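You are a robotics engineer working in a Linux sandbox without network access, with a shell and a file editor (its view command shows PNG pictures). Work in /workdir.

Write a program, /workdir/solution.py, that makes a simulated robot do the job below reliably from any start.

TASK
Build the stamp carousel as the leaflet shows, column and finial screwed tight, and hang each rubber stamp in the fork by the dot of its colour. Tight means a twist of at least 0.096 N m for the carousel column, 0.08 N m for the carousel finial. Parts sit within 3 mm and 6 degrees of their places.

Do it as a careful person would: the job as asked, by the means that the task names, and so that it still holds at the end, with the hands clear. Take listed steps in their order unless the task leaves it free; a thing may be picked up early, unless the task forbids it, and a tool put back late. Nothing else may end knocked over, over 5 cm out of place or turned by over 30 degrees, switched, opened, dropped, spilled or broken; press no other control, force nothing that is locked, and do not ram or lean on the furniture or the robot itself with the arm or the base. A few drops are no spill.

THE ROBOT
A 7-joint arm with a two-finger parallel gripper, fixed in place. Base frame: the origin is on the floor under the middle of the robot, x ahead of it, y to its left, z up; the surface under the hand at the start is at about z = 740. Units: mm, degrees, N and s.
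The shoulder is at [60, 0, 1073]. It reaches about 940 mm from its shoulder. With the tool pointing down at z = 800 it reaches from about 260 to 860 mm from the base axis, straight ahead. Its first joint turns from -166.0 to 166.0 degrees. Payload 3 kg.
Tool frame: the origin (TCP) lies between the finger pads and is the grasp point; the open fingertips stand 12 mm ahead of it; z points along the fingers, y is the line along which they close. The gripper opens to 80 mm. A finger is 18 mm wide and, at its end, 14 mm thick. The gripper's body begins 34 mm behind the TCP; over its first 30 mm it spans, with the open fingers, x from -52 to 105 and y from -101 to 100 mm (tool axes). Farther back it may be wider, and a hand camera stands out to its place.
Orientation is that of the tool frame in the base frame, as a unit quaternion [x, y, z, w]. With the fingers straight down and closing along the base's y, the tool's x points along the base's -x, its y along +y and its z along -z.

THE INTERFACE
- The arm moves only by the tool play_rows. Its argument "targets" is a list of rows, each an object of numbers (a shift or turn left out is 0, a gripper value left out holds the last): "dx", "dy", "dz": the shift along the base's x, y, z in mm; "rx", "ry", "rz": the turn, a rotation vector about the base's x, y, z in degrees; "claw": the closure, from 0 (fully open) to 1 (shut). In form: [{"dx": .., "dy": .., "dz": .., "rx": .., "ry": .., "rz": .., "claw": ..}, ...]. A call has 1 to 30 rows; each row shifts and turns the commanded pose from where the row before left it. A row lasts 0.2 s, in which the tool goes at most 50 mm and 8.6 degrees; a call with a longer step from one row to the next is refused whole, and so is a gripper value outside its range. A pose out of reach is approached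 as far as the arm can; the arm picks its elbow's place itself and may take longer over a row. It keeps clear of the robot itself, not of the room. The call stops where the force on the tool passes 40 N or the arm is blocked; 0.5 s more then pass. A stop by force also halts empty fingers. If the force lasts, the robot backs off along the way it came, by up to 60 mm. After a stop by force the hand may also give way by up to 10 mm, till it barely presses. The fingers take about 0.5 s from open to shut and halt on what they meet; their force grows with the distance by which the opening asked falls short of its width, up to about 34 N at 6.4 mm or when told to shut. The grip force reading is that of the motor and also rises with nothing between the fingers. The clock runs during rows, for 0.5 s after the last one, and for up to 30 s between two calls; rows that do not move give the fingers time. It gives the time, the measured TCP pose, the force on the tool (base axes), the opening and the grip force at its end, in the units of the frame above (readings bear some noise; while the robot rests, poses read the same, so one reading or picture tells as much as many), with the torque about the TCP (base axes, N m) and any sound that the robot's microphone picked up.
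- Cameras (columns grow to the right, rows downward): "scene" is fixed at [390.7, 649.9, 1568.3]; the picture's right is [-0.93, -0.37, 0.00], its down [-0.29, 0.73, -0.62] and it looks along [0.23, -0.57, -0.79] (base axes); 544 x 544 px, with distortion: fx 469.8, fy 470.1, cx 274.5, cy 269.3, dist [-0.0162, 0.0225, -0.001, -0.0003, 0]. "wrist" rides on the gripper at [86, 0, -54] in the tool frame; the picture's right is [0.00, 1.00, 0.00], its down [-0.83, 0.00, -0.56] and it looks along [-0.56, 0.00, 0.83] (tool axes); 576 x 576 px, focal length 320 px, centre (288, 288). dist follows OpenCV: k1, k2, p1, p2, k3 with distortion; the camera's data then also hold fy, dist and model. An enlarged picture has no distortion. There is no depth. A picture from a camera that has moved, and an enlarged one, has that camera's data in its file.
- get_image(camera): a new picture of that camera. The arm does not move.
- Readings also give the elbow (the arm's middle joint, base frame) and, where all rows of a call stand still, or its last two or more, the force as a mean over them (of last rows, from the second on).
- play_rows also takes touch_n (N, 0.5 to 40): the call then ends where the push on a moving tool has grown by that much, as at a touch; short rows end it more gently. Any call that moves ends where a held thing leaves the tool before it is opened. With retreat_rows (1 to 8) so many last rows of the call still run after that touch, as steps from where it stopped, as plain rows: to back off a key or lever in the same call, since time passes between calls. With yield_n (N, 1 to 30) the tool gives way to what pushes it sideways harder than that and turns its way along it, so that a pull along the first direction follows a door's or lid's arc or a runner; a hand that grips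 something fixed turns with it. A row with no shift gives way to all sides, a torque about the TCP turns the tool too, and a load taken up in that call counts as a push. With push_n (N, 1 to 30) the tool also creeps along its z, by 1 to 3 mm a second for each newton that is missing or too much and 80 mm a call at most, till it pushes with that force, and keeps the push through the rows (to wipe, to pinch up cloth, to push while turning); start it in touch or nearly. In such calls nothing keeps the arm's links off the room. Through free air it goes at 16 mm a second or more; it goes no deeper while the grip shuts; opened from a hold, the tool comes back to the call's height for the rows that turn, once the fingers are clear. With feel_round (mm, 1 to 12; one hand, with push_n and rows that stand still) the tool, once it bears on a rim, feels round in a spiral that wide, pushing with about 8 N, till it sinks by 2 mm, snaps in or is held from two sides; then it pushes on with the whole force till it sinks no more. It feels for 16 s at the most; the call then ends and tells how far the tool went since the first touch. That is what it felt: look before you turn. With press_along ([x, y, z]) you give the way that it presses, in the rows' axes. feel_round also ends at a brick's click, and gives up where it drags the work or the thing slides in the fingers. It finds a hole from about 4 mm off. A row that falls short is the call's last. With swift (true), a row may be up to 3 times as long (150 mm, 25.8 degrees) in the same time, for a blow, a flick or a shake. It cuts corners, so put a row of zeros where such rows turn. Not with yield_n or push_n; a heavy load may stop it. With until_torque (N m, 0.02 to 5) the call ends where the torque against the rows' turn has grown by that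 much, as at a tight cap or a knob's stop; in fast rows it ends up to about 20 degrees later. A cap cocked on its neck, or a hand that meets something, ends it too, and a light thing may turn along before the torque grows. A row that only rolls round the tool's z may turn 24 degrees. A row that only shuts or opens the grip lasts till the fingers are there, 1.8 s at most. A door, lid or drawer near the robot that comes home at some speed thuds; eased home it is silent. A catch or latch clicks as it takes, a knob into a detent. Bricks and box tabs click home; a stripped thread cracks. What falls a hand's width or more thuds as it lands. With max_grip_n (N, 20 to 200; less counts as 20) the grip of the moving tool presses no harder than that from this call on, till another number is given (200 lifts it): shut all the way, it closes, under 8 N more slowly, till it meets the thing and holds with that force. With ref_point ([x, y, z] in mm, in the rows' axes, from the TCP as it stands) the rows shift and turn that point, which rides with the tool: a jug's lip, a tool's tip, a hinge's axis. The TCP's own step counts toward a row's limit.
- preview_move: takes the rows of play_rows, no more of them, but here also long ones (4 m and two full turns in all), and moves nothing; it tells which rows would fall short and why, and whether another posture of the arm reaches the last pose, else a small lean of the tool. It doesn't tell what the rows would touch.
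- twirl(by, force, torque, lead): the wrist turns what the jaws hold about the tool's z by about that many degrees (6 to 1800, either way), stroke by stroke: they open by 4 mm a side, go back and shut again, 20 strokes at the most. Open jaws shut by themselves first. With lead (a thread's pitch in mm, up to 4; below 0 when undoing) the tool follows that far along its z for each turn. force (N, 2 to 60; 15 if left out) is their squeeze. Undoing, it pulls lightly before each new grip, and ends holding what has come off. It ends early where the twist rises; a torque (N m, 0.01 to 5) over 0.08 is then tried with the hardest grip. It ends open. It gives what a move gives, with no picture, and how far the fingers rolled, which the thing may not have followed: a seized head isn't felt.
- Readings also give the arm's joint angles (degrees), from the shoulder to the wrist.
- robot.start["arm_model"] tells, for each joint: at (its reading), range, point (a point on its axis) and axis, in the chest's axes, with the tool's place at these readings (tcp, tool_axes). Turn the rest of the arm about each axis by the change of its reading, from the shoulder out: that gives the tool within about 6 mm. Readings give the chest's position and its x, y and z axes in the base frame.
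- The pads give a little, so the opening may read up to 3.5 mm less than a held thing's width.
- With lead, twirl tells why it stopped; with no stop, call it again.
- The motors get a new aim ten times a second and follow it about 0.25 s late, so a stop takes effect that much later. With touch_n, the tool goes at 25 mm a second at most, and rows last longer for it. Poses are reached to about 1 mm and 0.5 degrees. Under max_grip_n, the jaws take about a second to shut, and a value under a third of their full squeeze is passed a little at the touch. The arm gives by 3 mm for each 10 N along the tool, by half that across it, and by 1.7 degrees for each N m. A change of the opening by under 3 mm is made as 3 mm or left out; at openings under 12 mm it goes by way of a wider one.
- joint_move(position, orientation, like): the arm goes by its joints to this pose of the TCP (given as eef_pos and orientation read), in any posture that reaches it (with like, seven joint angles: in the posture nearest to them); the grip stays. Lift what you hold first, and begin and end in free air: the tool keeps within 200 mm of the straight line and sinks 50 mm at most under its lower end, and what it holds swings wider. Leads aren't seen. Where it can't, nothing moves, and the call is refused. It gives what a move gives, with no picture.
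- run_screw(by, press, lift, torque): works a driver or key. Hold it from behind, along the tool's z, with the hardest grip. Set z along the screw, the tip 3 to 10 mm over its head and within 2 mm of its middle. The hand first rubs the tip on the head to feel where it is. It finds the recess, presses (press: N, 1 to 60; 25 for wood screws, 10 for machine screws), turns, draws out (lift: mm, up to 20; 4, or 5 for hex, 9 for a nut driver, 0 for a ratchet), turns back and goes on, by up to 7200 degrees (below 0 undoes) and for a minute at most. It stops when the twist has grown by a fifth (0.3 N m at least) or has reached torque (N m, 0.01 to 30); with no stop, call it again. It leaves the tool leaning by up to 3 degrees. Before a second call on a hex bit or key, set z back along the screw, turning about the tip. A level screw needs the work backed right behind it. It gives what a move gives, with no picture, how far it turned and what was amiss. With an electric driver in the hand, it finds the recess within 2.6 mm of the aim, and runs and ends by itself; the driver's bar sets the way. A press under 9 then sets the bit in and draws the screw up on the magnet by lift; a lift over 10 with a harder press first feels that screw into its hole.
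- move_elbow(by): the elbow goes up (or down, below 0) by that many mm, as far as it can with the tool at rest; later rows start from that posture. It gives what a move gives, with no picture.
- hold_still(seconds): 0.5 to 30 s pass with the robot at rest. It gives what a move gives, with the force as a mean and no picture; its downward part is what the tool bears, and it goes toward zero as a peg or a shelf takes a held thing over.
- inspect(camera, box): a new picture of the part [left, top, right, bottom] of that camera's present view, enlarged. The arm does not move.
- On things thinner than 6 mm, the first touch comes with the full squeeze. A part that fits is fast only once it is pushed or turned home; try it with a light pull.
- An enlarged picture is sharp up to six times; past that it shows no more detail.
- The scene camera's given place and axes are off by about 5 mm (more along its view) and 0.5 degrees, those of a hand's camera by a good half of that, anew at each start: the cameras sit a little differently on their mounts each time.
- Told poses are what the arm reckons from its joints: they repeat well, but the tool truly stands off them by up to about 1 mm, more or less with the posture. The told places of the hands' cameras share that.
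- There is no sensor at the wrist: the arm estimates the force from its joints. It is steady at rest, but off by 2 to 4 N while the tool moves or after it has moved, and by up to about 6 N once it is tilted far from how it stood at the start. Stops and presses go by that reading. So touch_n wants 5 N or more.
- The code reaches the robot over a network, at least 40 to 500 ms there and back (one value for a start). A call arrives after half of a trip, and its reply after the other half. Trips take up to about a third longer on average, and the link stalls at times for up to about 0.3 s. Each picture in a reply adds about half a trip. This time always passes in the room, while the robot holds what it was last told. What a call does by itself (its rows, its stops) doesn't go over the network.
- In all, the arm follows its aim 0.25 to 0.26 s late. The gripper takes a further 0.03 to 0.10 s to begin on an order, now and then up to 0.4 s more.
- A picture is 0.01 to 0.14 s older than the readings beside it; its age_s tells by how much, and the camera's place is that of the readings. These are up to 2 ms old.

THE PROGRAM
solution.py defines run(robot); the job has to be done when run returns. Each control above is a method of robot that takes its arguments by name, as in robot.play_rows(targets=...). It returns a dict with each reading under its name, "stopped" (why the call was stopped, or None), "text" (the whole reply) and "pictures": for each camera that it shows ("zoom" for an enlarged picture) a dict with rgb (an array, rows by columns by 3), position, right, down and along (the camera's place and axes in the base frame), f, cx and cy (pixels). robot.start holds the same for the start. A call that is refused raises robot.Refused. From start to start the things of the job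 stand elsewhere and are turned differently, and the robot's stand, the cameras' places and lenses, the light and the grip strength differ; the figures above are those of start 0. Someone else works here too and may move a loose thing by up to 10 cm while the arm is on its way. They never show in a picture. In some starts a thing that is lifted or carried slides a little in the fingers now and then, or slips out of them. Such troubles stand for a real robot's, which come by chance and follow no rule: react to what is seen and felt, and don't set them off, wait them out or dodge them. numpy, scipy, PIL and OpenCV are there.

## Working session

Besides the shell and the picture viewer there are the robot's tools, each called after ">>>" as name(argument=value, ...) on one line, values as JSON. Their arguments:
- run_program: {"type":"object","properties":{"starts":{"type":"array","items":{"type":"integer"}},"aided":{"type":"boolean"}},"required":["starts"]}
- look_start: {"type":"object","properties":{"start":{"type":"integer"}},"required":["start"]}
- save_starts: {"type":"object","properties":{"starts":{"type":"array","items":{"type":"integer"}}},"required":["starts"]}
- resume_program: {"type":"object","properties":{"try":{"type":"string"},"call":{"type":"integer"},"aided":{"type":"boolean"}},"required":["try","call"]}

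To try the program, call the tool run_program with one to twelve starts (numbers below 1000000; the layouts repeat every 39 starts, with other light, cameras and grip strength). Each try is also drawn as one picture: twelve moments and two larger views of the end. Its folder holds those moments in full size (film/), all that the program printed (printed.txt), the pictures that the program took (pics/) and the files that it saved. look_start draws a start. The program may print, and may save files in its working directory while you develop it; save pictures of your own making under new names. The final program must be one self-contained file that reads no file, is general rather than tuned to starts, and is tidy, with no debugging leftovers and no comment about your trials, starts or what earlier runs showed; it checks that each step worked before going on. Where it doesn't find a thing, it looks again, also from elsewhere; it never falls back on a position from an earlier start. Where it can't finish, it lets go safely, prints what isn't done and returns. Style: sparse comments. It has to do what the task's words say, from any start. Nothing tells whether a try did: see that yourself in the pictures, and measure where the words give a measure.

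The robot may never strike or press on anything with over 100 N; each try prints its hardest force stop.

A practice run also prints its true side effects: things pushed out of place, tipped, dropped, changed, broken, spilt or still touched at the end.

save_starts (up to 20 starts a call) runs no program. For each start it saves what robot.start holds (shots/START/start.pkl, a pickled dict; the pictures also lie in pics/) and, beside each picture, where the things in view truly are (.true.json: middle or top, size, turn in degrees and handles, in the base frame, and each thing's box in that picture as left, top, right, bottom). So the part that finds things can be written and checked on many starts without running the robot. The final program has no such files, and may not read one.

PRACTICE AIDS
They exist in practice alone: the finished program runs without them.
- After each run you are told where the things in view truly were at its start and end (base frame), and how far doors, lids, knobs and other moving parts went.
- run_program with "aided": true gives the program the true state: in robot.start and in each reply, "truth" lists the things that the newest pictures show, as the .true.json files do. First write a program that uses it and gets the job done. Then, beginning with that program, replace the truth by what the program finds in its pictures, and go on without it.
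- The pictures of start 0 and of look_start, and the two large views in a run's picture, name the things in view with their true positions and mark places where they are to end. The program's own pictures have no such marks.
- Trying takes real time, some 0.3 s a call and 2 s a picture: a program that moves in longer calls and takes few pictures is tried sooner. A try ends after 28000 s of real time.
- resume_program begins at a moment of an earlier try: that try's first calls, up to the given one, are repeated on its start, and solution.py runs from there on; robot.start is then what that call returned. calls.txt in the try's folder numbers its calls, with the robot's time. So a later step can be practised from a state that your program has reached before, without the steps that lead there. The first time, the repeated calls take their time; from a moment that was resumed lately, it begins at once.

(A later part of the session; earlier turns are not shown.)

```bash
cd /workdir && cat src/d_cell.py
```

```text
class Cell:
    """The table, what stands on it, and safe ways of moving among it."""

    def __init__(self, robot):
        self.hand = Hand(robot)
        self.arm, self.camera = self.hand.arm, self.hand.camera
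        self.table, self.top = 740.0, None
        self.leaflet, self.wheel, self.foot, self.column, self.finial, self.collar = (
            Part(kind) for kind in ("leaflet", "wheel", "foot", "column", "finial", "collar"))
        self.stamps = [Part("stamp", colour) for colour in PAINTS]
        self.parts = [self.leaflet, self.wheel, self.foot, self.column, *self.stamps, self.finial, self.collar]
        self.held, self.grasp, self.dots = None, None, None
        self.stand_home, self.handled = None, 0

    def others(self, *but):
        names = {part.name for part in (*but, self.held) if part}
        return [part for part in self.parts if part.p is not None and part.name not in names]

    @property
    def assembly(self):
        return [self.foot] + [part for part in self.parts if part.fitted]

    @property
    def loose(self):
        return self.others(self.leaflet, *self.assembly)

    @property
    def front(self):
        return bearing(self.arm.base - self.foot.p)

    def seat(self, part):
        """Where a part's underside belongs, and the top of the pin that it goes over."""
        height = {"column": 0, "wheel": FLANGE_TOP, "collar": FLANGE_TOP + HUB_TOP, "finial": SPINDLE_TOP}[part.kind]
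        pin = STUD_TOP if part.kind == "column" else BOSS_TOP + COLUMN_LENGTH
        return self.foot.p + (BOSS_TOP + height) * Z, self.foot.p + pin * Z

    def fork(self, stamp, radius=SEAT_RADIUS, lift=0.0):
        """The pose of a stamp in line with its fork, label outward."""
        wheel, angle = self.wheel, self.dots.angles[stamp.colour]
        return wheel.world(radius * heading(angle) + (PLATE - KNOB_BASE + lift) * Z), wheel.R @ turn(Z, angle - 90)

    def centre_stand(self, seen):
        """Brings all of the assembly into line with a part of it that was seen."""
        if seen.kind == "wheel":
            self.wheel.p, self.wheel.R = seen.p, seen.R
        for part in self.assembly:
            if part.kind == "stamp":
                part.p, part.R = self.fork(part)
            else:
                part.p = flat(seen.p) + part.p[2] * Z

    def inland(self, point):
        """How far a point is inside the table's edge."""
        return cv2.pointPolygonTest(self.top, (float(point[0]), float(point[1])), True)

    def table_spots(self, radii, spacing, margin):
        spots = [self.arm.base + radius * heading(azimuth) + self.table * Z for radius in radii
                 for azimuth in np.arange(-120, 121, np.degrees(spacing / radius))]
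        return np.array([spot for spot in spots if self.inland(spot) > margin])

    # Clearances

    def gap(self, balls, obstacles, floor_bonus=0.0):
        least = (balls[:, 2] - balls[:, 3]).min() - self.table + floor_bonus
        for part in obstacles:
            size = {"leaflet": 330, "wheel": 110, "column": 80, "foot": 70}.get(part.kind, 45)
            near = balls[np.linalg.norm(balls[:, :3] - part.middle, axis=1) - balls[:, 3] - size < min(least, 40)]
            if len(near):
                least = min(least, (part.distance(near[:, :3]) - near[:, 3]).min())
        return least

    def room(self, p, R, width, obstacles, load=None, q=None, floor_bonus=15):
        """The least gap between the obstacles and the hand, its load (in the tool frame) and the arm."""
        fingers = FINGER_BALLS + [0, width / 2, 0, 0]
        tips = np.vstack([fingers, fingers * [1, -1, 1, 1]] + ([] if load is None else [load]))
        tips, body = (np.c_[p + balls[:, :3] @ R.T, balls[:, 3]] for balls in (tips, HAND_BALLS))
        if q is not None:
            body = np.vstack([body, self.arm.balls(q)])
        return min(self.gap(tips, obstacles, floor_bonus), self.gap(body, obstacles))

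    def load(self, grasp=None):
        grasp = grasp or self.grasp
        return None if grasp is None else np.pad(grasp.hull_points(), ((0, 0), (0, 1)))

    def slide_room(self, p, R, by, width, obstacles, load=None):
        count = 2 + int(norm(by) / 18)
        return min(self.room(p + s * by, R, width, obstacles, load) for s in np.linspace(0, 1, count))

    @staticmethod
    def slides_clear(parts, by, obstacles, margin=8):
        """Whether parts can be shifted without coming within `margin` of an obstacle, or nearer than they are."""
        points = np.vstack([part.hull_points() for part in parts])
        for other in obstacles:
            gaps = [other.distance(points + s * by).min() for s in np.linspace(0, 1, 2 + int(norm(by) / 10))]
            if min(gaps) < min(margin, gaps[0] - 1.5):
                return False
        return True

    # Moving

    def travel(self, p, R, opening=None):
        """Goes to a pose; with a load, over clear table as far as may be."""
        goal_q = self.arm.posture(p, R)
        if goal_q is None:
            raise NoWay("the pose is out of reach")
        if opening is not None:
            self.hand.jaws(opening)
        via = self.detour(p) if self.held else None
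        if via is not None:
            there, on = norm(flat(via - self.hand.p)), norm(flat(p - via))
            via_R = self.arm.forward((on * self.hand.q + there * goal_q) / (there + on))[1]
            height = self.table + CLEAR_HEIGHT + 14 - min((self.load()[:, :3] @ via_R.T)[:, 2].min(), -40)
            print("   via", via, height)  #D
            with contextlib.suppress(NoWay):
                self.cross(flat(via) + height * Z, via_R)
        self.cross(p, R)

    def detour(self, goal):
        """A point to go by so that the load passes over less that it could fall on or off, or None."""
        size = RIM_RADIUS if self.held is self.wheel else 20
        things = np.array([flat(part.middle) for part in self.loose] + [flat(self.arm.base)])
        keep_off = size + (150 if self.wheel.fitted else 70)

        def risk(a, b):
            spots = np.linspace(flat(a), flat(b), 16)
            hazard = 1 + 2 * (np.linalg.norm(spots[:, None] - things, axis=2) < size + 35).sum(1)
            hazard += 10 * (np.linalg.norm(spots - flat(self.foot.p), axis=1) < keep_off)
            hazard += [10 * (self.inland(spot) < 80) for spot in spots]
            return hazard.mean() * norm(flat(b - a))

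        start = self.hand.p
        via = min(self.table_spots(range(380, 781, 50), 50, 80), key=lambda spot: risk(start, spot) + risk(spot, goal))
        return via if risk(start, via) + risk(via, goal) + 250 < risk(start, goal) else None

    def cross(self, p, R):
        """Goes up as far as needed, across by the joints, and down to the pose."""
        hand, obstacles, load = self.hand, self.others(), self.load()
        start_p, start_R = hand.aim
        goal_q = self.arm.posture(p, R)
        if goal_q is None:
            raise NoWay("the pose is out of reach")
        ends = [self.room(*pose, hand.width, obstacles, load, q) for pose, q in ((hand.aim, hand.q), ((p, R), goal_q))]
        if ends[1] < 1:
            raise NoWay("there is no room for the hand there")
        margin = min(20, min(ends) - 3)
        heights = [0] + [h for h in self.table + np.arange(100, 480, 30) if h > min(start_p[2], p[2]) + 10]
        for height, back in itertools.product(heights, (0, 70)):
            ups = [max(height - end[2], 0) * Z for end in (start_p, p)]
            ups = [up - back * unit(flat(end - self.arm.base)) * (norm(up) > 0) for up, end in zip(ups, (start_p, p))]
            from_q = self.arm.solve(start_p + ups[0], start_R, hand.q) if norm(ups[0]) else hand.q
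            to_q = self.arm.solve(p + ups[1], R, goal_q)
            if from_q is None or to_q is None:
                continue
            slides = (self.slide_room(*end, up, hand.width, obstacles, load) for end, up in zip((hand.aim, (p, R)), ups))
            legs = min(slides) >= min(margin, 4) and self.legs(from_q, to_q, obstacles, load, margin)
            if not legs:
                continue
            arrived = not norm(ups[0]) or hand.shift(ups[0])
            for q in legs[:-1]:
                arrived = arrived and hand.joints(*self.arm.forward(q)[:2], q)
            arrived = arrived and hand.joints(p + ups[1], R, to_q)
            self.check(arrived and (not norm(ups[1]) or hand.line(p, R)))
            return
        raise NoWay("no clear way leads to the pose")

    def legs(self, from_q, to_q, obstacles, load, margin):
        """The postures to pass through on a straight way in joint space, or None if it is not clear."""
        path = np.linspace(from_q, to_q, 3 + int(abs(to_q - from_q).max() / 4))
        poses = [self.arm.forward(q)[:2] for q in path]
        tips = np.vstack([cuboid((0,), (-50, 50), (12,))] + ([] if load is None else [load[:, :3]]))
        if min((p + tips @ R.T)[:, 2].min() for p, R in poses) < self.table + CLEAR_HEIGHT:
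            return None
        if any(self.room(*pose, self.hand.width, obstacles, load, q) < margin for pose, q in zip(poses, path)):
            return None
        spots = np.array([p for p, _ in poses])
        stray = np.linalg.norm(spots - np.linspace(spots[0], spots[-1], len(spots)), axis=1).max()
        sag = min(spots[0, 2], spots[-1, 2]) - spots[:, 2].min()
        return list(np.linspace(from_q, to_q, 2 + int(max(stray / 120, sag / 30)))[1:])

    def reach_any(self, poses):
        """Goes to the first of the poses that can be reached, and takes empty fingers out of the camera's way."""
        for p, R in poses:
            if self.room(p, R, 80, self.others()) > 25:
                with contextlib.suppress(NoWay):
                    self.travel(p, R)
                    if not self.held and self.hand.width < 75:
                        self.hand.jaws(80)
                    return True
        return False

    def check(self, arrived=True):
        """Raises if the load is gone or a move was cut short."""
        if self.held and self.hand.width < 3:
            lost, self.held, self.grasp = self.held, None, None
            lost.forget(self.hand.p)
            raise Trouble(f"the {lost.name} slipped out of the fingers")
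        if not arrived:
            raise Trouble(f"a move was cut short: {self.hand.stopped or 'it fell short'}")


class Scout(Cell):
    """Takes pictures and keeps track of where the parts are."""

    def survey(self, sideways=0.0):
        """Pictures of all of the table that lies within reach."""
        views = []
        azimuths = np.arange(-130, 131, 26) + sideways
        near = [(a, 440, 390, -8) for a in azimuths if self.inland(self.arm.base + 620 * heading(a)) > 60]
        far = [(a, 640, 335, -14) for a in azimuths + 13 if self.inland(self.arm.base + 830 * heading(a)) > 60]
        if near and abs(self.hand.q[0] - near[0][0]) > abs(self.hand.q[0] - near[-1][0]):
            near, far = near[::-1], far[::-1]
        for azimuth, radius, height, lean in near + far[::-1]:
            p = self.arm.base + radius * heading(azimuth) + (self.table + height) * Z
            if self.reach_any([(p, tool(azimuth, lean))]):
                views.append(self.hand.picture())
        return views

    def overlook(self, point, side=0.0, height=230.0):
        """A picture of the table round a point, or none."""
        outward = bearing(point - self.arm.base)
        poses = ((flat(point) + (self.table + up) * Z - back * heading(outward), tool(outward + side, lean))
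                 for up in (height, height + 80) for back, lean in ((20, -8), (70, 0), (130, 0), (190, 10), (260, 20)))
        return [self.hand.picture()] if self.reach_any(poses) else []

    def peer_under(self):
        """Pictures of what lies under the mounted wheel."""
        views = []
        for side in (-110, -55, 0, 55, 110, 180):
            away, R = heading(self.front + side), tool(self.front + side + 180)
            if self.reach_any((self.foot.p + out * away + up * Z, R) for out, up in ((165, 170), (120, 230), (70, 250))):
                views.append(self.hand.picture())
        return views

    def views_around(self, part):
        views, outward = [], bearing(part.p - self.arm.base)
        reach = norm(flat(part.p - self.arm.base))
        for side, height, lean in ((0, 300, 0), (-70, 210, 10), (0, 170, 28), (70, 210, 10), (150, 220, -25)):
            p = part.p + height * Z - 0.4 * height * heading(outward + side) * np.tan(np.radians(lean + 15))
            if self.reach_any((p - back * heading(outward), tool(outward + side, lean))
                              for back in max(reach - 780, 0) + np.array([0, 50, 100])):
                views.append(self.hand.close_up(part.world(ring(DOT_RADIUS + 10, 10))))
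        return views

    def chart(self, views, floor, top, screens=()):
        return Chart(views, floor, top.min(0) - 60, top.max(0) + 60, screens)

    def first_look(self):
        pictures, scene = self.hand.robot.start["pictures"], Camera()
        views = [View(pictures["scene"], scene), View(pictures["wrist"], self.camera, self.hand.width)]
        for view in views:
            view.camera.balance([view])
        self.top = Chart(views, self.table, (-500, -1100), (1300, 1100)).top()
        for sideways in (0, 13, 6):
            views = self.survey(sideways)
            self.camera.balance(views)
            self.top = Chart(views, self.table, (-500, -1100), (1300, 1100)).top()
            found = self.chart(views, self.table, self.top).find(self.wheel, [], self.top, least=0.25, props=False)
            if found:
                break
        else:
            raise Trouble("the wheel is not to be seen")
        self.wheel.p, self.wheel.R = found.p, found.R
        self.calibrate(views, [8, 6, 4, 3, 2, 2, 1, 1])
        self.locate(self.parts, views, props=False)
        close = self.views_around(self.wheel)
        self.calibrate(views + close, [4, 3, 2, 1.5, 1, 0.7, 0.6, 0.6])
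        for part in self.others(self.wheel):
            settle(part, views, 5, others=self.others(part, self.leaflet))
        self.dots = Dots(self.wheel, close + views)
        self.search([part for part in self.parts if part.p is None])

    def calibrate(self, views, reaches):
        """Finds from the wheel how the camera sits on the hand and how high the table is."""
        rise = adjust([(self.wheel, views)], [9, 9, 0, 0, 0, 9], reaches, camera=self.camera)
        self.table += rise
        for part in self.others(self.wheel):
            part.p = part.p + rise * Z

    def locate(self, parts, views, least=0.5, props=True):
        """Finds parts in the pictures: on the table or, failing that, on the mounted wheel."""
        screens = [points for part in self.assembly[1:] for _, points in part.pieces()]
        floors = [(self.table, self.top, screens)]
        if self.wheel.fitted:
            rim = self.wheel.world(ring(RIM_RADIUS, PLATE, 24))
            screens.append(rim)
            floors.append((rim[:, 2].mean(), np.float32(rim[:, :2]), ()))
        for part in parts:
            part.forget()
        for floor, top, screens in floors:
            chart = self.chart(views, floor, top, screens)
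            for part in parts:
                if part.p is None and (floor == self.table or part.kind in ("collar", "finial")):
                    found = chart.find(part, self.others(), top, least, props and part not in (self.leaflet, self.foot))
                    if found:
                        part.p, part.R = found.p, found.R
                        if part is self.wheel and self.dots:
                            self.dots.align(part, views)
                    print("   locate", part.name, part.p, part.R[:, 2])  #D

    def search(self, parts):
        """Looks for parts that are not where they were: near there first, then all over the table."""
        for part in parts:
            part.forget()
        near, views = next((part.lost_near for part in parts if part.lost_near is not None), None), []
        looks = [self.survey, lambda: self.survey(13)]
        if self.wheel.fitted:
            looks.insert(0, self.peer_under)
        if near is not None:
            looks.insert(0, lambda: [view for side in (-55, 0, 55) for view in self.overlook(near, side, 290)])
        for look in looks:
            if all(part.p is not None for part in parts):
                return
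            views += look()
            parts += [part for part in self.astray(views) if part not in parts]
            if views:
                missing = [part for part in self.parts if part in parts and part.p is None]
                self.locate(missing, views, 0.5 if look is looks[-1] else 0.6)
        for part in parts:
            part.lost_near = None

    def find_lost(self):
        """Looks for all that has gone missing since the last search: it could lie in the hand's way."""
        self.search([part for part in self.parts if part.p is None and part.lost_near is not None])

    def astray(self, views):
        """Forgets and returns the loose parts that the pictures ought to show in their places, but do not."""
        astray = []
        for part in self.loose:
            others = self.others(part, self.leaflet)
            showing = [view for view in views if view.holds(view.project(part.hull_points()), 15).all()
                       and len(outline(view, part, others)[0]) > 0.7 * len(outline(view, part)[0]) > 20]
            if showing:
                edge, colour = settle(part.at(part.p), showing, 4, others=others)
                if edge < 0.4 or (edge < 0.7 and colour < 0.2):
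                    astray.append(part)
                    print("   astray", part.name, edge, colour)  #D
        for part in astray:
            part.forget()
        return astray

    def sight(self, part):
        """Makes sure of where a part and its neighbours are."""
        for _ in range(3):
            missing = [part] if part.p is None else self.astray(self.overlook(part.p))
            self.search(missing)
            if part.p is None:
                raise Trouble(f"the {part.name} is not to be seen")
            if part not in missing:
                return

    def refind(self, part, span):
        """Takes a close look at a part. Returns the picture, or None if the part is not within `span`."""
        view = self.hand.close_up(part.hull_points(), span + 6)
        trial, yaws = part.at(part.p), (-12, -6, 0, 6, 12) if part.kind == "stamp" and span > 4 else (0,)
        edge, colour = settle(trial, [view], span, yaws, self.others(part, self.leaflet))
        print("   refind", part.name, round(edge, 2), round(colour, 2), trial.p, trial.p - part.p)  #D
        if edge < (0.42 if colour > 0.1 else 0.48):
            return None
        part.p, part.R = trial.p, trial.R
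        return view

    # The stand

    def stand_views(self, points):
        """Close-ups of the stand from all round."""
        top = max(max(part.hull_points()[:, 2].max() for part in self.assembly), self.table + 82)
        views = []
        for side in (-75, 45, 165):
            R = tool(self.front + 180 + side)
            if self.reach_any((flat(self.foot.p) + (top + up) * Z, R) for up in (50, 90)):
                views.append(self.hand.close_up(points))
        if len(views) < 2:
            raise Trouble("the stand cannot be looked at")
        return views

    def look_at(self, part, span=6, tip=0.2):
        """The pose of a part of the stand, or None if it is not within `span` of its place."""
        points = {"wheel": ring(DOT_RADIUS + 10, 10), "column": ring(18, 50) + [COLUMN_LENGTH * Z]}.get(part.kind)
        views, trial = self.stand_views(part.world(points) if points else part.hull_points()), part.at(part.p)
        above = [other for other in self.others(part, self.leaflet)
                 if other.middle[2] > part.middle[2] or (other.kind == "stamp" and other.fitted)]
        yaws = range(-15, 19, 3) if part is self.wheel else (0,)
        seek(trial, views, span, span / 6, [turn(Z, yaw) for yaw in yaws], others=above)
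        adjust([(trial, views)], [3, 3, 4, tip, tip, 8], [4, 3, 2, 1.5, 1, 0.7, 0.6, 0.6], others=above)
        edge, _ = agreement(trial, views, above)
        print("   look", part.name, round(edge, 2), trial.p, trial.p - part.p, trial.R[:, 2])  #D
        if edge < (0.62 if part in (self.collar, self.finial) else 0.47):
            return None
        if part is self.wheel:
            self.dots.align(trial, views, above)
        return trial

    def seek_stand(self):
        """Looks all over the table for a stand that is not where it was."""
        part, floor = (self.wheel, self.wheel.p[2]) if self.wheel.fitted else (self.foot, self.table)
        for sideways in (0, 13):
            found = self.chart(self.survey(sideways), floor, self.top).find(part, self.loose, self.top, props=False)
            if found:
                if part.p is None:
                    part.p = found.p
                return self.centre_stand(found)
        raise Trouble("the stand is not to be seen")

    def find_stand(self):
        """Measures where the axis of the stand is."""
        part = self.wheel if self.wheel.fitted else self.column if self.column.fitted else self.foot
        for span in (8, 24, 10):
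            if self.foot.p is None or span == 10:
                self.seek_stand()
            seen = self.look_at(part, span, 1 if part is self.wheel else 0.1)
            if seen:
                return self.centre_stand(seen)
        raise Trouble("the stand is not to be seen")
```

```bash
cd /workdir && cat src/e_handle.py
```

```text
class Grip(typing.NamedTuple):
    """A way of taking a part: how the hand is turned and leant, and how steeply it comes in."""
    spin: float
    lean: float
    slant: float = 0.0

    def spot(self, part):
        """The height along the part at which it is gripped, and its diameter there."""
        by_shaft = part.kind == "column" and not part.upright and abs(self.lean) < 25
        return (60, 22.7) if by_shaft else GRIPS[part.kind]

    def pose(self, part):
        height, _ = self.spot(part)
        least = 1.5 + 9 * abs(heading(self.lean)).sum() + (PLATE + 1 if part.kind == "wheel" else 0)
        if part.upright:
            R, pads = part.R @ tool(self.spin - 90, self.lean), part.world(max(height, least) * Z)
        else:
            R, pads = tool(bearing(part.R[:, 2]) + self.spin, self.lean), part.world(height * Z)
            pads[2] = max(pads[2], part.lowest + least)
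        return pads - 3 * R[:, 2], R

    def way_out(self, R):
        return 70 * unit(Z - self.slant * unit(flat(R[:, 2])))

    def grasp(self, part):
        p, R = self.pose(part)
        return part.at((part.p - p) @ R, R.T @ part.R)

    @staticmethod
    def choices(part):
        """Groups of grips, the plainest first."""
        if part.upright:
            return [[Grip(spin, lean, slant) for spin in range(-165, 181, 15)]
                    for lean, slant in ((0, 0), (-12, 0), (-22, 0), (-32, 0), (-42, 0), (-52, 0), (25, 0),
                                        (-45, 1), (-60, 4))]
        return [[Grip(spin, lean, slant) for spin in spins] for spins, lean, slant in (
            ((0,), -45, 0), ((0,), -37, 0), ((0,), -52, 0), ((0,), -45, 1), ((0, 180), 0, 0), ((0, 180), -15, 0),
            ((0, 180), 15, 0), ((0, 180), -30, 0), ((180,), -45, 0), ((0, 180), 30, 0))]


def any_grip(grip, part, quick=False):
    return True


def plain_grip(grip, part, quick=False):
    return not grip.slant and grip.lean > -35


def righting_grip(grip, part, quick=False):
    """A grip with which the part can be put down upright."""
    return part.upright or (grip.spin == 0 and grip.lean < -44)


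class Handler(Scout):
    """Picks parts up, measures them in the hand, puts them down and clears the way to them."""

    def workable(self, p, R, way, width, obstacles, load=None, beneath=(), margin=4):
        """A merit for working at a pose that is entered and left along `way`, or None if that cannot be done."""
        q = self.arm.posture(p, R)
        if q is None or (beneath and self.room(p, R, width, beneath, floor_bonus=2) < 0):
            return None
        room = self.room(p, R, width, obstacles, load, q)
        if room < margin or self.arm.posture(p + way, R) is None:
            return None
        room = min(room, self.slide_room(p, R, way, width, obstacles, load))
        return None if room < margin else min(room, 16) - self.arm.strain(q)

    def grip_merit(self, part, grip, obstacles, margin=4):
        p, R = grip.pose(part)
        way, points = grip.way_out(R), part.hull_points()
        beneath = [other for other in obstacles if other.kind in ("foot", "wheel") and other.distance(points).min() < 3]
        clear = [other for other in obstacles if other not in beneath]
        merit = self.workable(p, R, way, grip.spot(part)[1] + 16, clear, None, beneath + [part], margin)
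        return merit if merit is not None and self.slides_clear([part], way, clear, 0) else None

    def best_grip(self, part, suits, obstacles=None, first=False):
        """The best grip on the part for which `suits(grip, part)` holds, or None."""
        obstacles = self.others(part) if obstacles is None else obstacles
        best = (-np.inf, None)
        for rank, group in enumerate(Grip.choices(part)):
            if best[0] > 8 - 4 * rank:
                break
            for grip in group:
                merit = self.grip_merit(part, grip, obstacles) if suits(grip, part, quick=True) else None
                if merit is not None:
                    merit -= 4 * rank + 8 * part.failed_grips.count(grip) + abs(grip.spin) / 6 * (part.kind == "stamp")
                    if merit > best[0] and suits(grip, part):
                        best = (merit, grip)
                        if first:
                            return grip
        return best[1]

    def carrying(self, p, R, grasp=None):
        """The tool pose that brings the held part to a pose."""
        grasp = grasp or self.grasp
        tool_R = R @ grasp.R.T
        return p - tool_R @ grasp.p, tool_R

    def track(self):
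        self.held.p, self.held.R = self.hand.p + self.hand.R @ self.grasp.p, self.hand.R @ self.grasp.R

    def measure_grasp(self, view=None):
        """Finds how the held part sits in the fingers."""
        self.check()
        self.track()
        hand, part = self.hand, self.held
        spins = [turn(part.R[:, 2], a) for a in (range(-21, 22, 3) if part.kind in ("wheel", "stamp") else (0,))]
        others = [self.wheel] if self.wheel.fitted and part.kind == "stamp" else []
        view, best = view or hand.close_up(part.hull_points(), 8), (0.45, None)
        for span, tips in ((0, ()), (4, range(-12, 13, 4)), (16, range(-32, 33, 4))):
            if span > 4:
                view = hand.close_up(part.hull_points(), 25)
                self.check()
            trial, R = part.at(part.p), view.hand_R
            if span:
                turns = [turn(R[:, 1], tip) @ spin for tip in tips for spin in spins]
                seek(trial, [view], span, 2, turns, R.T[::2], view.hand_p, others)
            adjust([(trial, [view])], [3, 0.6, 3, 0.7, 4, 2], [3, 2, 1.5, 1, 0.7, 0.6, 0.6], R, others)
            edge, _ = agreement(trial, [view], others)
            print("   grasp", part.name, span, round(edge, 2), (trial.p - part.p) @ R, rotvec(trial.R @ part.R.T) @ R)  #D
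            if edge > best[0]:
                best = (edge + 0.03, trial)
            if best[0] > (0.63 if span else 0.8):
                break
        if best[1] is None:
            raise Trouble(f"the {part.name} does not sit in the fingers as it should")
        self.grasp = part.at((best[1].p - hand.p) @ hand.R, hand.R.T @ best[1].R)
        self.track()
        return view

    # Picking up

    def fetch(self, part, suits):
        """Picks a part up with a grip that suits, moving it or what is in its way first if need be."""
        def handy(moved):
            lying_stamp = moved.kind == "stamp" and not moved.upright
            return self.best_grip(moved, righting_grip if lying_stamp else suits, first=True)

        for _ in range(10):
            self.sight(part)
            grip = self.best_grip(part, suits)
            print("   fetch", part.name, part.p, part.R[:, 2], grip)  #D
            if grip:
                if self.take(part, grip):
                    return
            elif not (self.relay(part, handy)
                      or self.make_room(part, lambda rest: self.best_grip(part, any_grip, rest, first=True))
                      or self.drag(part)
                      or self.make_room(part, lambda rest: self.drag_plan(part, rest))):
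                break
        raise Trouble(f"the {part.name} cannot be got at")

    def take(self, part, grip):
        """Picks the part up. Returns False if a closer look calls for another grip."""
        hand, (height, diameter), (p, R) = self.hand, grip.spot(part), grip.pose(part)
        way = grip.way_out(R)
        part.failed_grips.append(grip)
        self.travel(p + way, R, diameter + 16)
        view = self.refind(part, 8)
        if not view:
            before = part.middle
            self.search([part])
            if part.p is None or norm(part.middle - before) > 8:
                part.failed_grips.pop()
            return False
        if part.kind == "stamp" and not part.label_known:
            read_label(part, view)
        if norm(rotvec(grip.pose(part)[1] @ R.T)) > 30:
            part.failed_grips.pop()
            return False
        if self.grip_merit(part, grip, self.others(part), margin=2) is None:
            return False
        self.close_on(part, grip, way)
        part.failed_grips.pop()
        self.check(hand.shift(6 * Z, 20) and hand.shift(way, 60))
        view = self.measure_grasp()
        # The fingers centre what they hold, so a sideways offset is the camera's.
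        self.camera.mount[0] -= np.clip((part.world(height * Z) - view.hand_p) @ view.hand_R[:, 1], -1, 1)
        return True

    def close_on(self, part, grip, way):
        """Comes down on a part against `way` and shuts the fingers on it."""
        hand, opening, (height, diameter) = self.hand, self.hand.width, grip.spot(part)
        p, R = grip.pose(part)
        self.check(hand.line(p + way, R, 70))
        reached = hand.line(p, R, 25, touch_n=12) and self.refind(part, 3)
        if reached:
            p, R = grip.pose(part)
            reached = norm(p - hand.aim[0]) < 1.2 or (hand.line(p, R, 20, touch_n=12) and self.refind(part, 3))
        if not (reached and hand.shut_on(diameter)):
            hand.jaws(opening)
            hand.shift(way, 60)
            raise Trouble(f"the fingers did not close on the {part.name}")
        self.handled += 1
        self.held, self.grasp = part, part.at((part.p - hand.p) @ hand.R, hand.R.T @ part.R)
        self.grasp.p -= self.grasp.world(height * Z)[1] * Y

    # Putting down

    def let_go(self, rise=60):
        hand = self.hand
        self.track()
        hand.jaws(hand.width + 10)
        self.held, self.grasp = None, None
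        self.check(hand.shift(20 * Z, 30) and hand.shift((rise - 20) * Z, 80))

    def free_spots(self, part):
        """Places on the table, away from its edge, from the stand and from all else; the nearest first."""
        size = {"wheel": 112, "column": 85}.get(part.kind, 35)
        spots = self.table_spots(range(400, 741, 40), 40, max(size + 25, 110))
        gaps = np.min([other.distance(spots + 5 * Z) for other in self.others(part)], axis=0) - size
        if self.foot.p is not None:
            gaps = np.minimum(gaps, np.linalg.norm(spots - self.foot.p, axis=1) - size - 160)
        costs = np.linalg.norm(spots - part.middle, axis=1) / 4 - np.minimum(gaps, 90)
        return [spots[i] for i in np.argsort(costs) if gaps[i] > 22]

    def attitudes(self):
        """Ways in which the held part may be put down, the better first: as it is let go, and as it then rests."""
        kind, held = self.held.kind, DOWN @ self.grasp.R
        most, spare = TILTS[kind]
        for goal in {"column": (X, -X, Z), "wheel": (Z,), "collar": (Z, -Z)}.get(kind, (Z, X, -X)):
            tilt = rotvec(swing(held[:, 2], goal))
            if norm(tilt) < most + spare * abs(goal[2]):
                yield turn(unit(tilt), min(norm(tilt), most)) @ held, np.eye(3) if kind == "collar" else turn(tilt) @ held

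    def parking(self, good):
        """A pose on the table that the held part can be brought to, such that `good` holds once it rests."""
        def placed(spot, R):
            trial = self.held.at(np.zeros(3), R)
            return trial.at(spot - flat(trial.middle) - trial.lowest * Z)

        obstacles, load = self.others(), self.load()
        for (attitude, rest), spot in itertools.product(self.attitudes(), self.free_spots(self.held)[:60:3]):
            merits = {}
            for yaw in range(0, 360, 20):
                trial = placed(spot, turn(Z, yaw) @ attitude)
                merit = self.workable(*self.carrying(trial.p, trial.R), 60 * Z, 40, obstacles, load)
                if merit is not None:
                    merits[yaw] = merit
            for yaw in sorted(merits, key=merits.get, reverse=True)[:6]:
                if good(placed(spot, turn(Z, yaw) @ rest)):
                    return placed(spot, turn(Z, yaw) @ attitude)
        return None

    def put_down(self, good=bool):
        """Sets the held part down on a free spot, if possible one for which `good` holds."""
        part, hand = self.held, self.hand
        goal = self.parking(good) or self.parking(bool)
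        if goal is None:
            raise Trouble(f"there is no room to put the {part.name} down")
        print("   park", part.name, goal.p, goal.R[:, 2])  #D
        self.travel(*self.carrying(goal.p + 30 * Z, goal.R))
        with contextlib.suppress(Trouble):
            self.measure_grasp()
        if part is not self.held:
            raise Trouble(f"the {part.name} slipped out of the fingers")
        hand.line(*self.carrying(goal.p + 8 * Z, goal.R), 40)
        hand.line(*self.carrying(goal.p - 0.7 * Z, goal.R), 8, touch_n=7)
        self.check()
        self.let_go()
        part.p, part.R, part.label_known = goal.p, goal.R, False
        if part.R[2, 2] < 0.9995:
            self.search([part])

    def release(self):
        """Sets a held part down, right where it is if there is no better way."""
        with contextlib.suppress(Trouble):
            self.put_down()
        if self.held:
            part = self.held
            self.track()
            self.hand.shift((self.table - 3 - part.lowest) * Z, 25, touch_n=7)
            self.let_go()
            part.forget()

    # Clearing the way

    def relay(self, part, good=bool):
        """Moves a part to a place for which `good` holds. Returns False if there is no grip on it."""
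        grip = self.best_grip(part, righting_grip) or (not part.upright and self.best_grip(part, any_grip))
        print("   relay", part.name, grip)  #D
        if grip and self.take(part, grip):
            self.put_down(good)
            if not part.upright:
                part.failed_grips.append(grip)
        return bool(grip)

    def make_room(self, part, free):
        """Moves a neighbour or the stand so that `free(obstacles)` comes true. Returns False if there is no way."""
        def without(group):
            return self.others(part, *group, *(self.assembly if self.foot in group else ()))

        near = [other for other in self.loose if other is not part and norm(other.middle - part.middle) < 300]
        near = sorted(near, key=lambda other: norm(other.middle - part.middle))[:4]
        near += [self.foot] if self.column.fitted and part.lowest < self.table + 25 else []
        if not free(without(near)):
            return False
        groups, enough = [group for count in range(1, 6) for group in itertools.combinations(near, count)], []
        for group in sorted(groups, key=lambda group: self.foot in group):
            rest = without(group)
            if not any(fewer <= set(group) for fewer in enough) and free(rest):
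                enough.append(set(group))
                print("   make room", part.name, [other.name for other in group])  #D
                if any(self.shift_stand(lambda moved: free(rest + moved)) if other is self.foot
                       else self.relay(other, lambda moved: free(rest + [moved])) for other in group):
                    return True
        return False

    def drag_plan(self, part, obstacles):
        """How to draw a part to a better place under the fingertips: the tool's pose and the shift, or None."""
        def comfort(by):
            point = part.middle + by
            reach, gaps = norm(flat(point - self.arm.base)), [other.distance(point[None])[0] for other in obstacles]
            return min(gaps + [self.inland(point), 110]) - max(reach - 780, 420 - reach, 0) - norm(by) / 5

        height, diameter = Grip(0, 0).spot(part)
        top = 2 * part.middle - part.p if part.upright else part.world(height * Z) + diameter / 2 * Z
        spots = part.world(ring(84, PLATE, 10)) if part is self.wheel else [top]
        shifts = [length * heading(angle) for length in (45, 90) for angle in range(0, 360, 20)]
        for by in sorted(shifts, key=comfort, reverse=True):
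            if part.lowest > self.table + 25 or comfort(by) < comfort(0) + 10:
                break
            if self.slides_clear([part], by, obstacles):
                spot = max(spots, key=lambda point: point @ by)
                for lean, spin in itertools.product((0, -15, -30, -45), (0, -45, 45, -90, 90, 180)):
                    R = tool(bearing(by) + spin, lean)
                    p = spot - R @ [-9 * (lean < 0), 0, 12]
                    if (self.slide_room(p, R, by, 0, obstacles) > 6
                            and all(self.workable(end, R, 70 * Z, 0, obstacles) is not None for end in (p, p + by))):
                        return p, R, by
        return None

    def drag(self, part):
        """Draws a part that cannot be gripped along the table. Returns False if there is no way to."""
        hand, plan = self.hand, self.drag_plan(part, self.others(part))
        if plan is None:
            return False
        p, R, by = plan
        self.travel(p + 70 * Z, R, 0)
        self.check(hand.line(p + 20 * Z, R, 70))
        hand.line(p - 3 * Z, R, 15, touch_n=7)
        count = int(norm(by) / 5)
        rows = [{}] * 4 + [{"dx": by[0] / count, "dy": by[1] / count}] * count
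        hand.call("play_rows", targets=rows, push_n=12, press_along=[0, 0, -1])
        print("   dragged", part.name, by, hand.p - p, hand.force, hand.stopped)  #D
        self.check(hand.shift(80 * Z, 60))
        part.p = part.p + by
        self.search([part])
        return True

    def stand_hold(self, by):
        """The tool's pose for carrying the stand by its top along `by`, and the diameter there; or None."""
        height, diameter = ((SPINDLE_TOP + 14, 25) if self.finial.fitted else (SPINDLE_TOP + 13, 5.6)
                            if self.collar.fitted else (FLANGE_TOP + HUB_TOP + 13.5, 9.8))
        p, obstacles = self.foot.p + (BOSS_TOP + height) * Z, self.others(*self.assembly)
        if self.slides_clear(self.assembly, by, obstacles):
            for R in (tool(self.front + 180 + spin) for spin in (0, 45, -45, 90, -90)):
                if all(self.workable(p + share * by, R, 50 * Z, 40, obstacles) is not None for share in (0, 0.5, 1)):
                    return p, R, diameter
        return None

    def shift_stand(self, good):
        """Moves the stand to a place where `good` holds for its parts. Returns False if there is none."""
        def cost(by):
            centre = self.foot.p + by
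            reach = norm(flat(centre - self.arm.base))
            crowd = sum(max(190 - other.distance(centre[None] + 60 * Z)[0], 0) for other in self.others(*self.assembly))
            return norm(by) + 2 * crowd + 3 * max(reach - 700, 540 - reach, 0)

        shifts = [length * heading(angle) for length in (60, 100, 140, 180) for angle in range(0, 360, 20)]
        for by in sorted(shifts, key=cost):
            if (self.inland(self.foot.p + by) > 130 and self.stand_hold(by)
                    and good([part.at(part.p + by) for part in self.assembly])):
                self.move_stand(self.foot.p + by)
                return True
        return False

    def move_stand(self, goal):
        """Carries the stand, just off the table, to a place."""
        hand = self.hand
        self.stand_home = self.foot.p if self.stand_home is None else self.stand_home
        self.find_stand()
        for _ in range(4):
            by = flat(goal - self.foot.p)
            hold = self.stand_hold(by)
            if hold is None:
                break
            p, R, diameter = hold
            self.travel(p + 45 * Z, R, diameter + 18)
            if hand.line(p, R, 25, touch_n=12) and hand.shut_on(diameter):
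                self.bear_stand(by)
                self.centre_stand(self.foot.at(flat(hand.p)))
            hand.jaws(diameter + 18)
            self.check(hand.shift(60 * Z, 60))
            self.find_stand()
            if norm(goal - self.foot.p) < 12:
                return
        raise Trouble("the stand cannot be moved")

    def bear_stand(self, by):
        """Shifts the gripped stand in short steps, and stops once its weight is no longer felt."""
        hand, count = self.hand, 1 + int(norm(by) / 14)
        bare, level = hand.force[2], hand.p[2]
        for step in [6 * Z] + [by / count] * count:
            if not hand.shift(step, 20) or hand.force[2] > bare - 5:
                hand.shift(-flat(step) / 2, 20)
                break
        print("   stand borne", by, bare, hand.force, hand.width, hand.stopped)  #D
        hand.shift((level - 0.5 - hand.aim[0][2]) * Z, 6)
```

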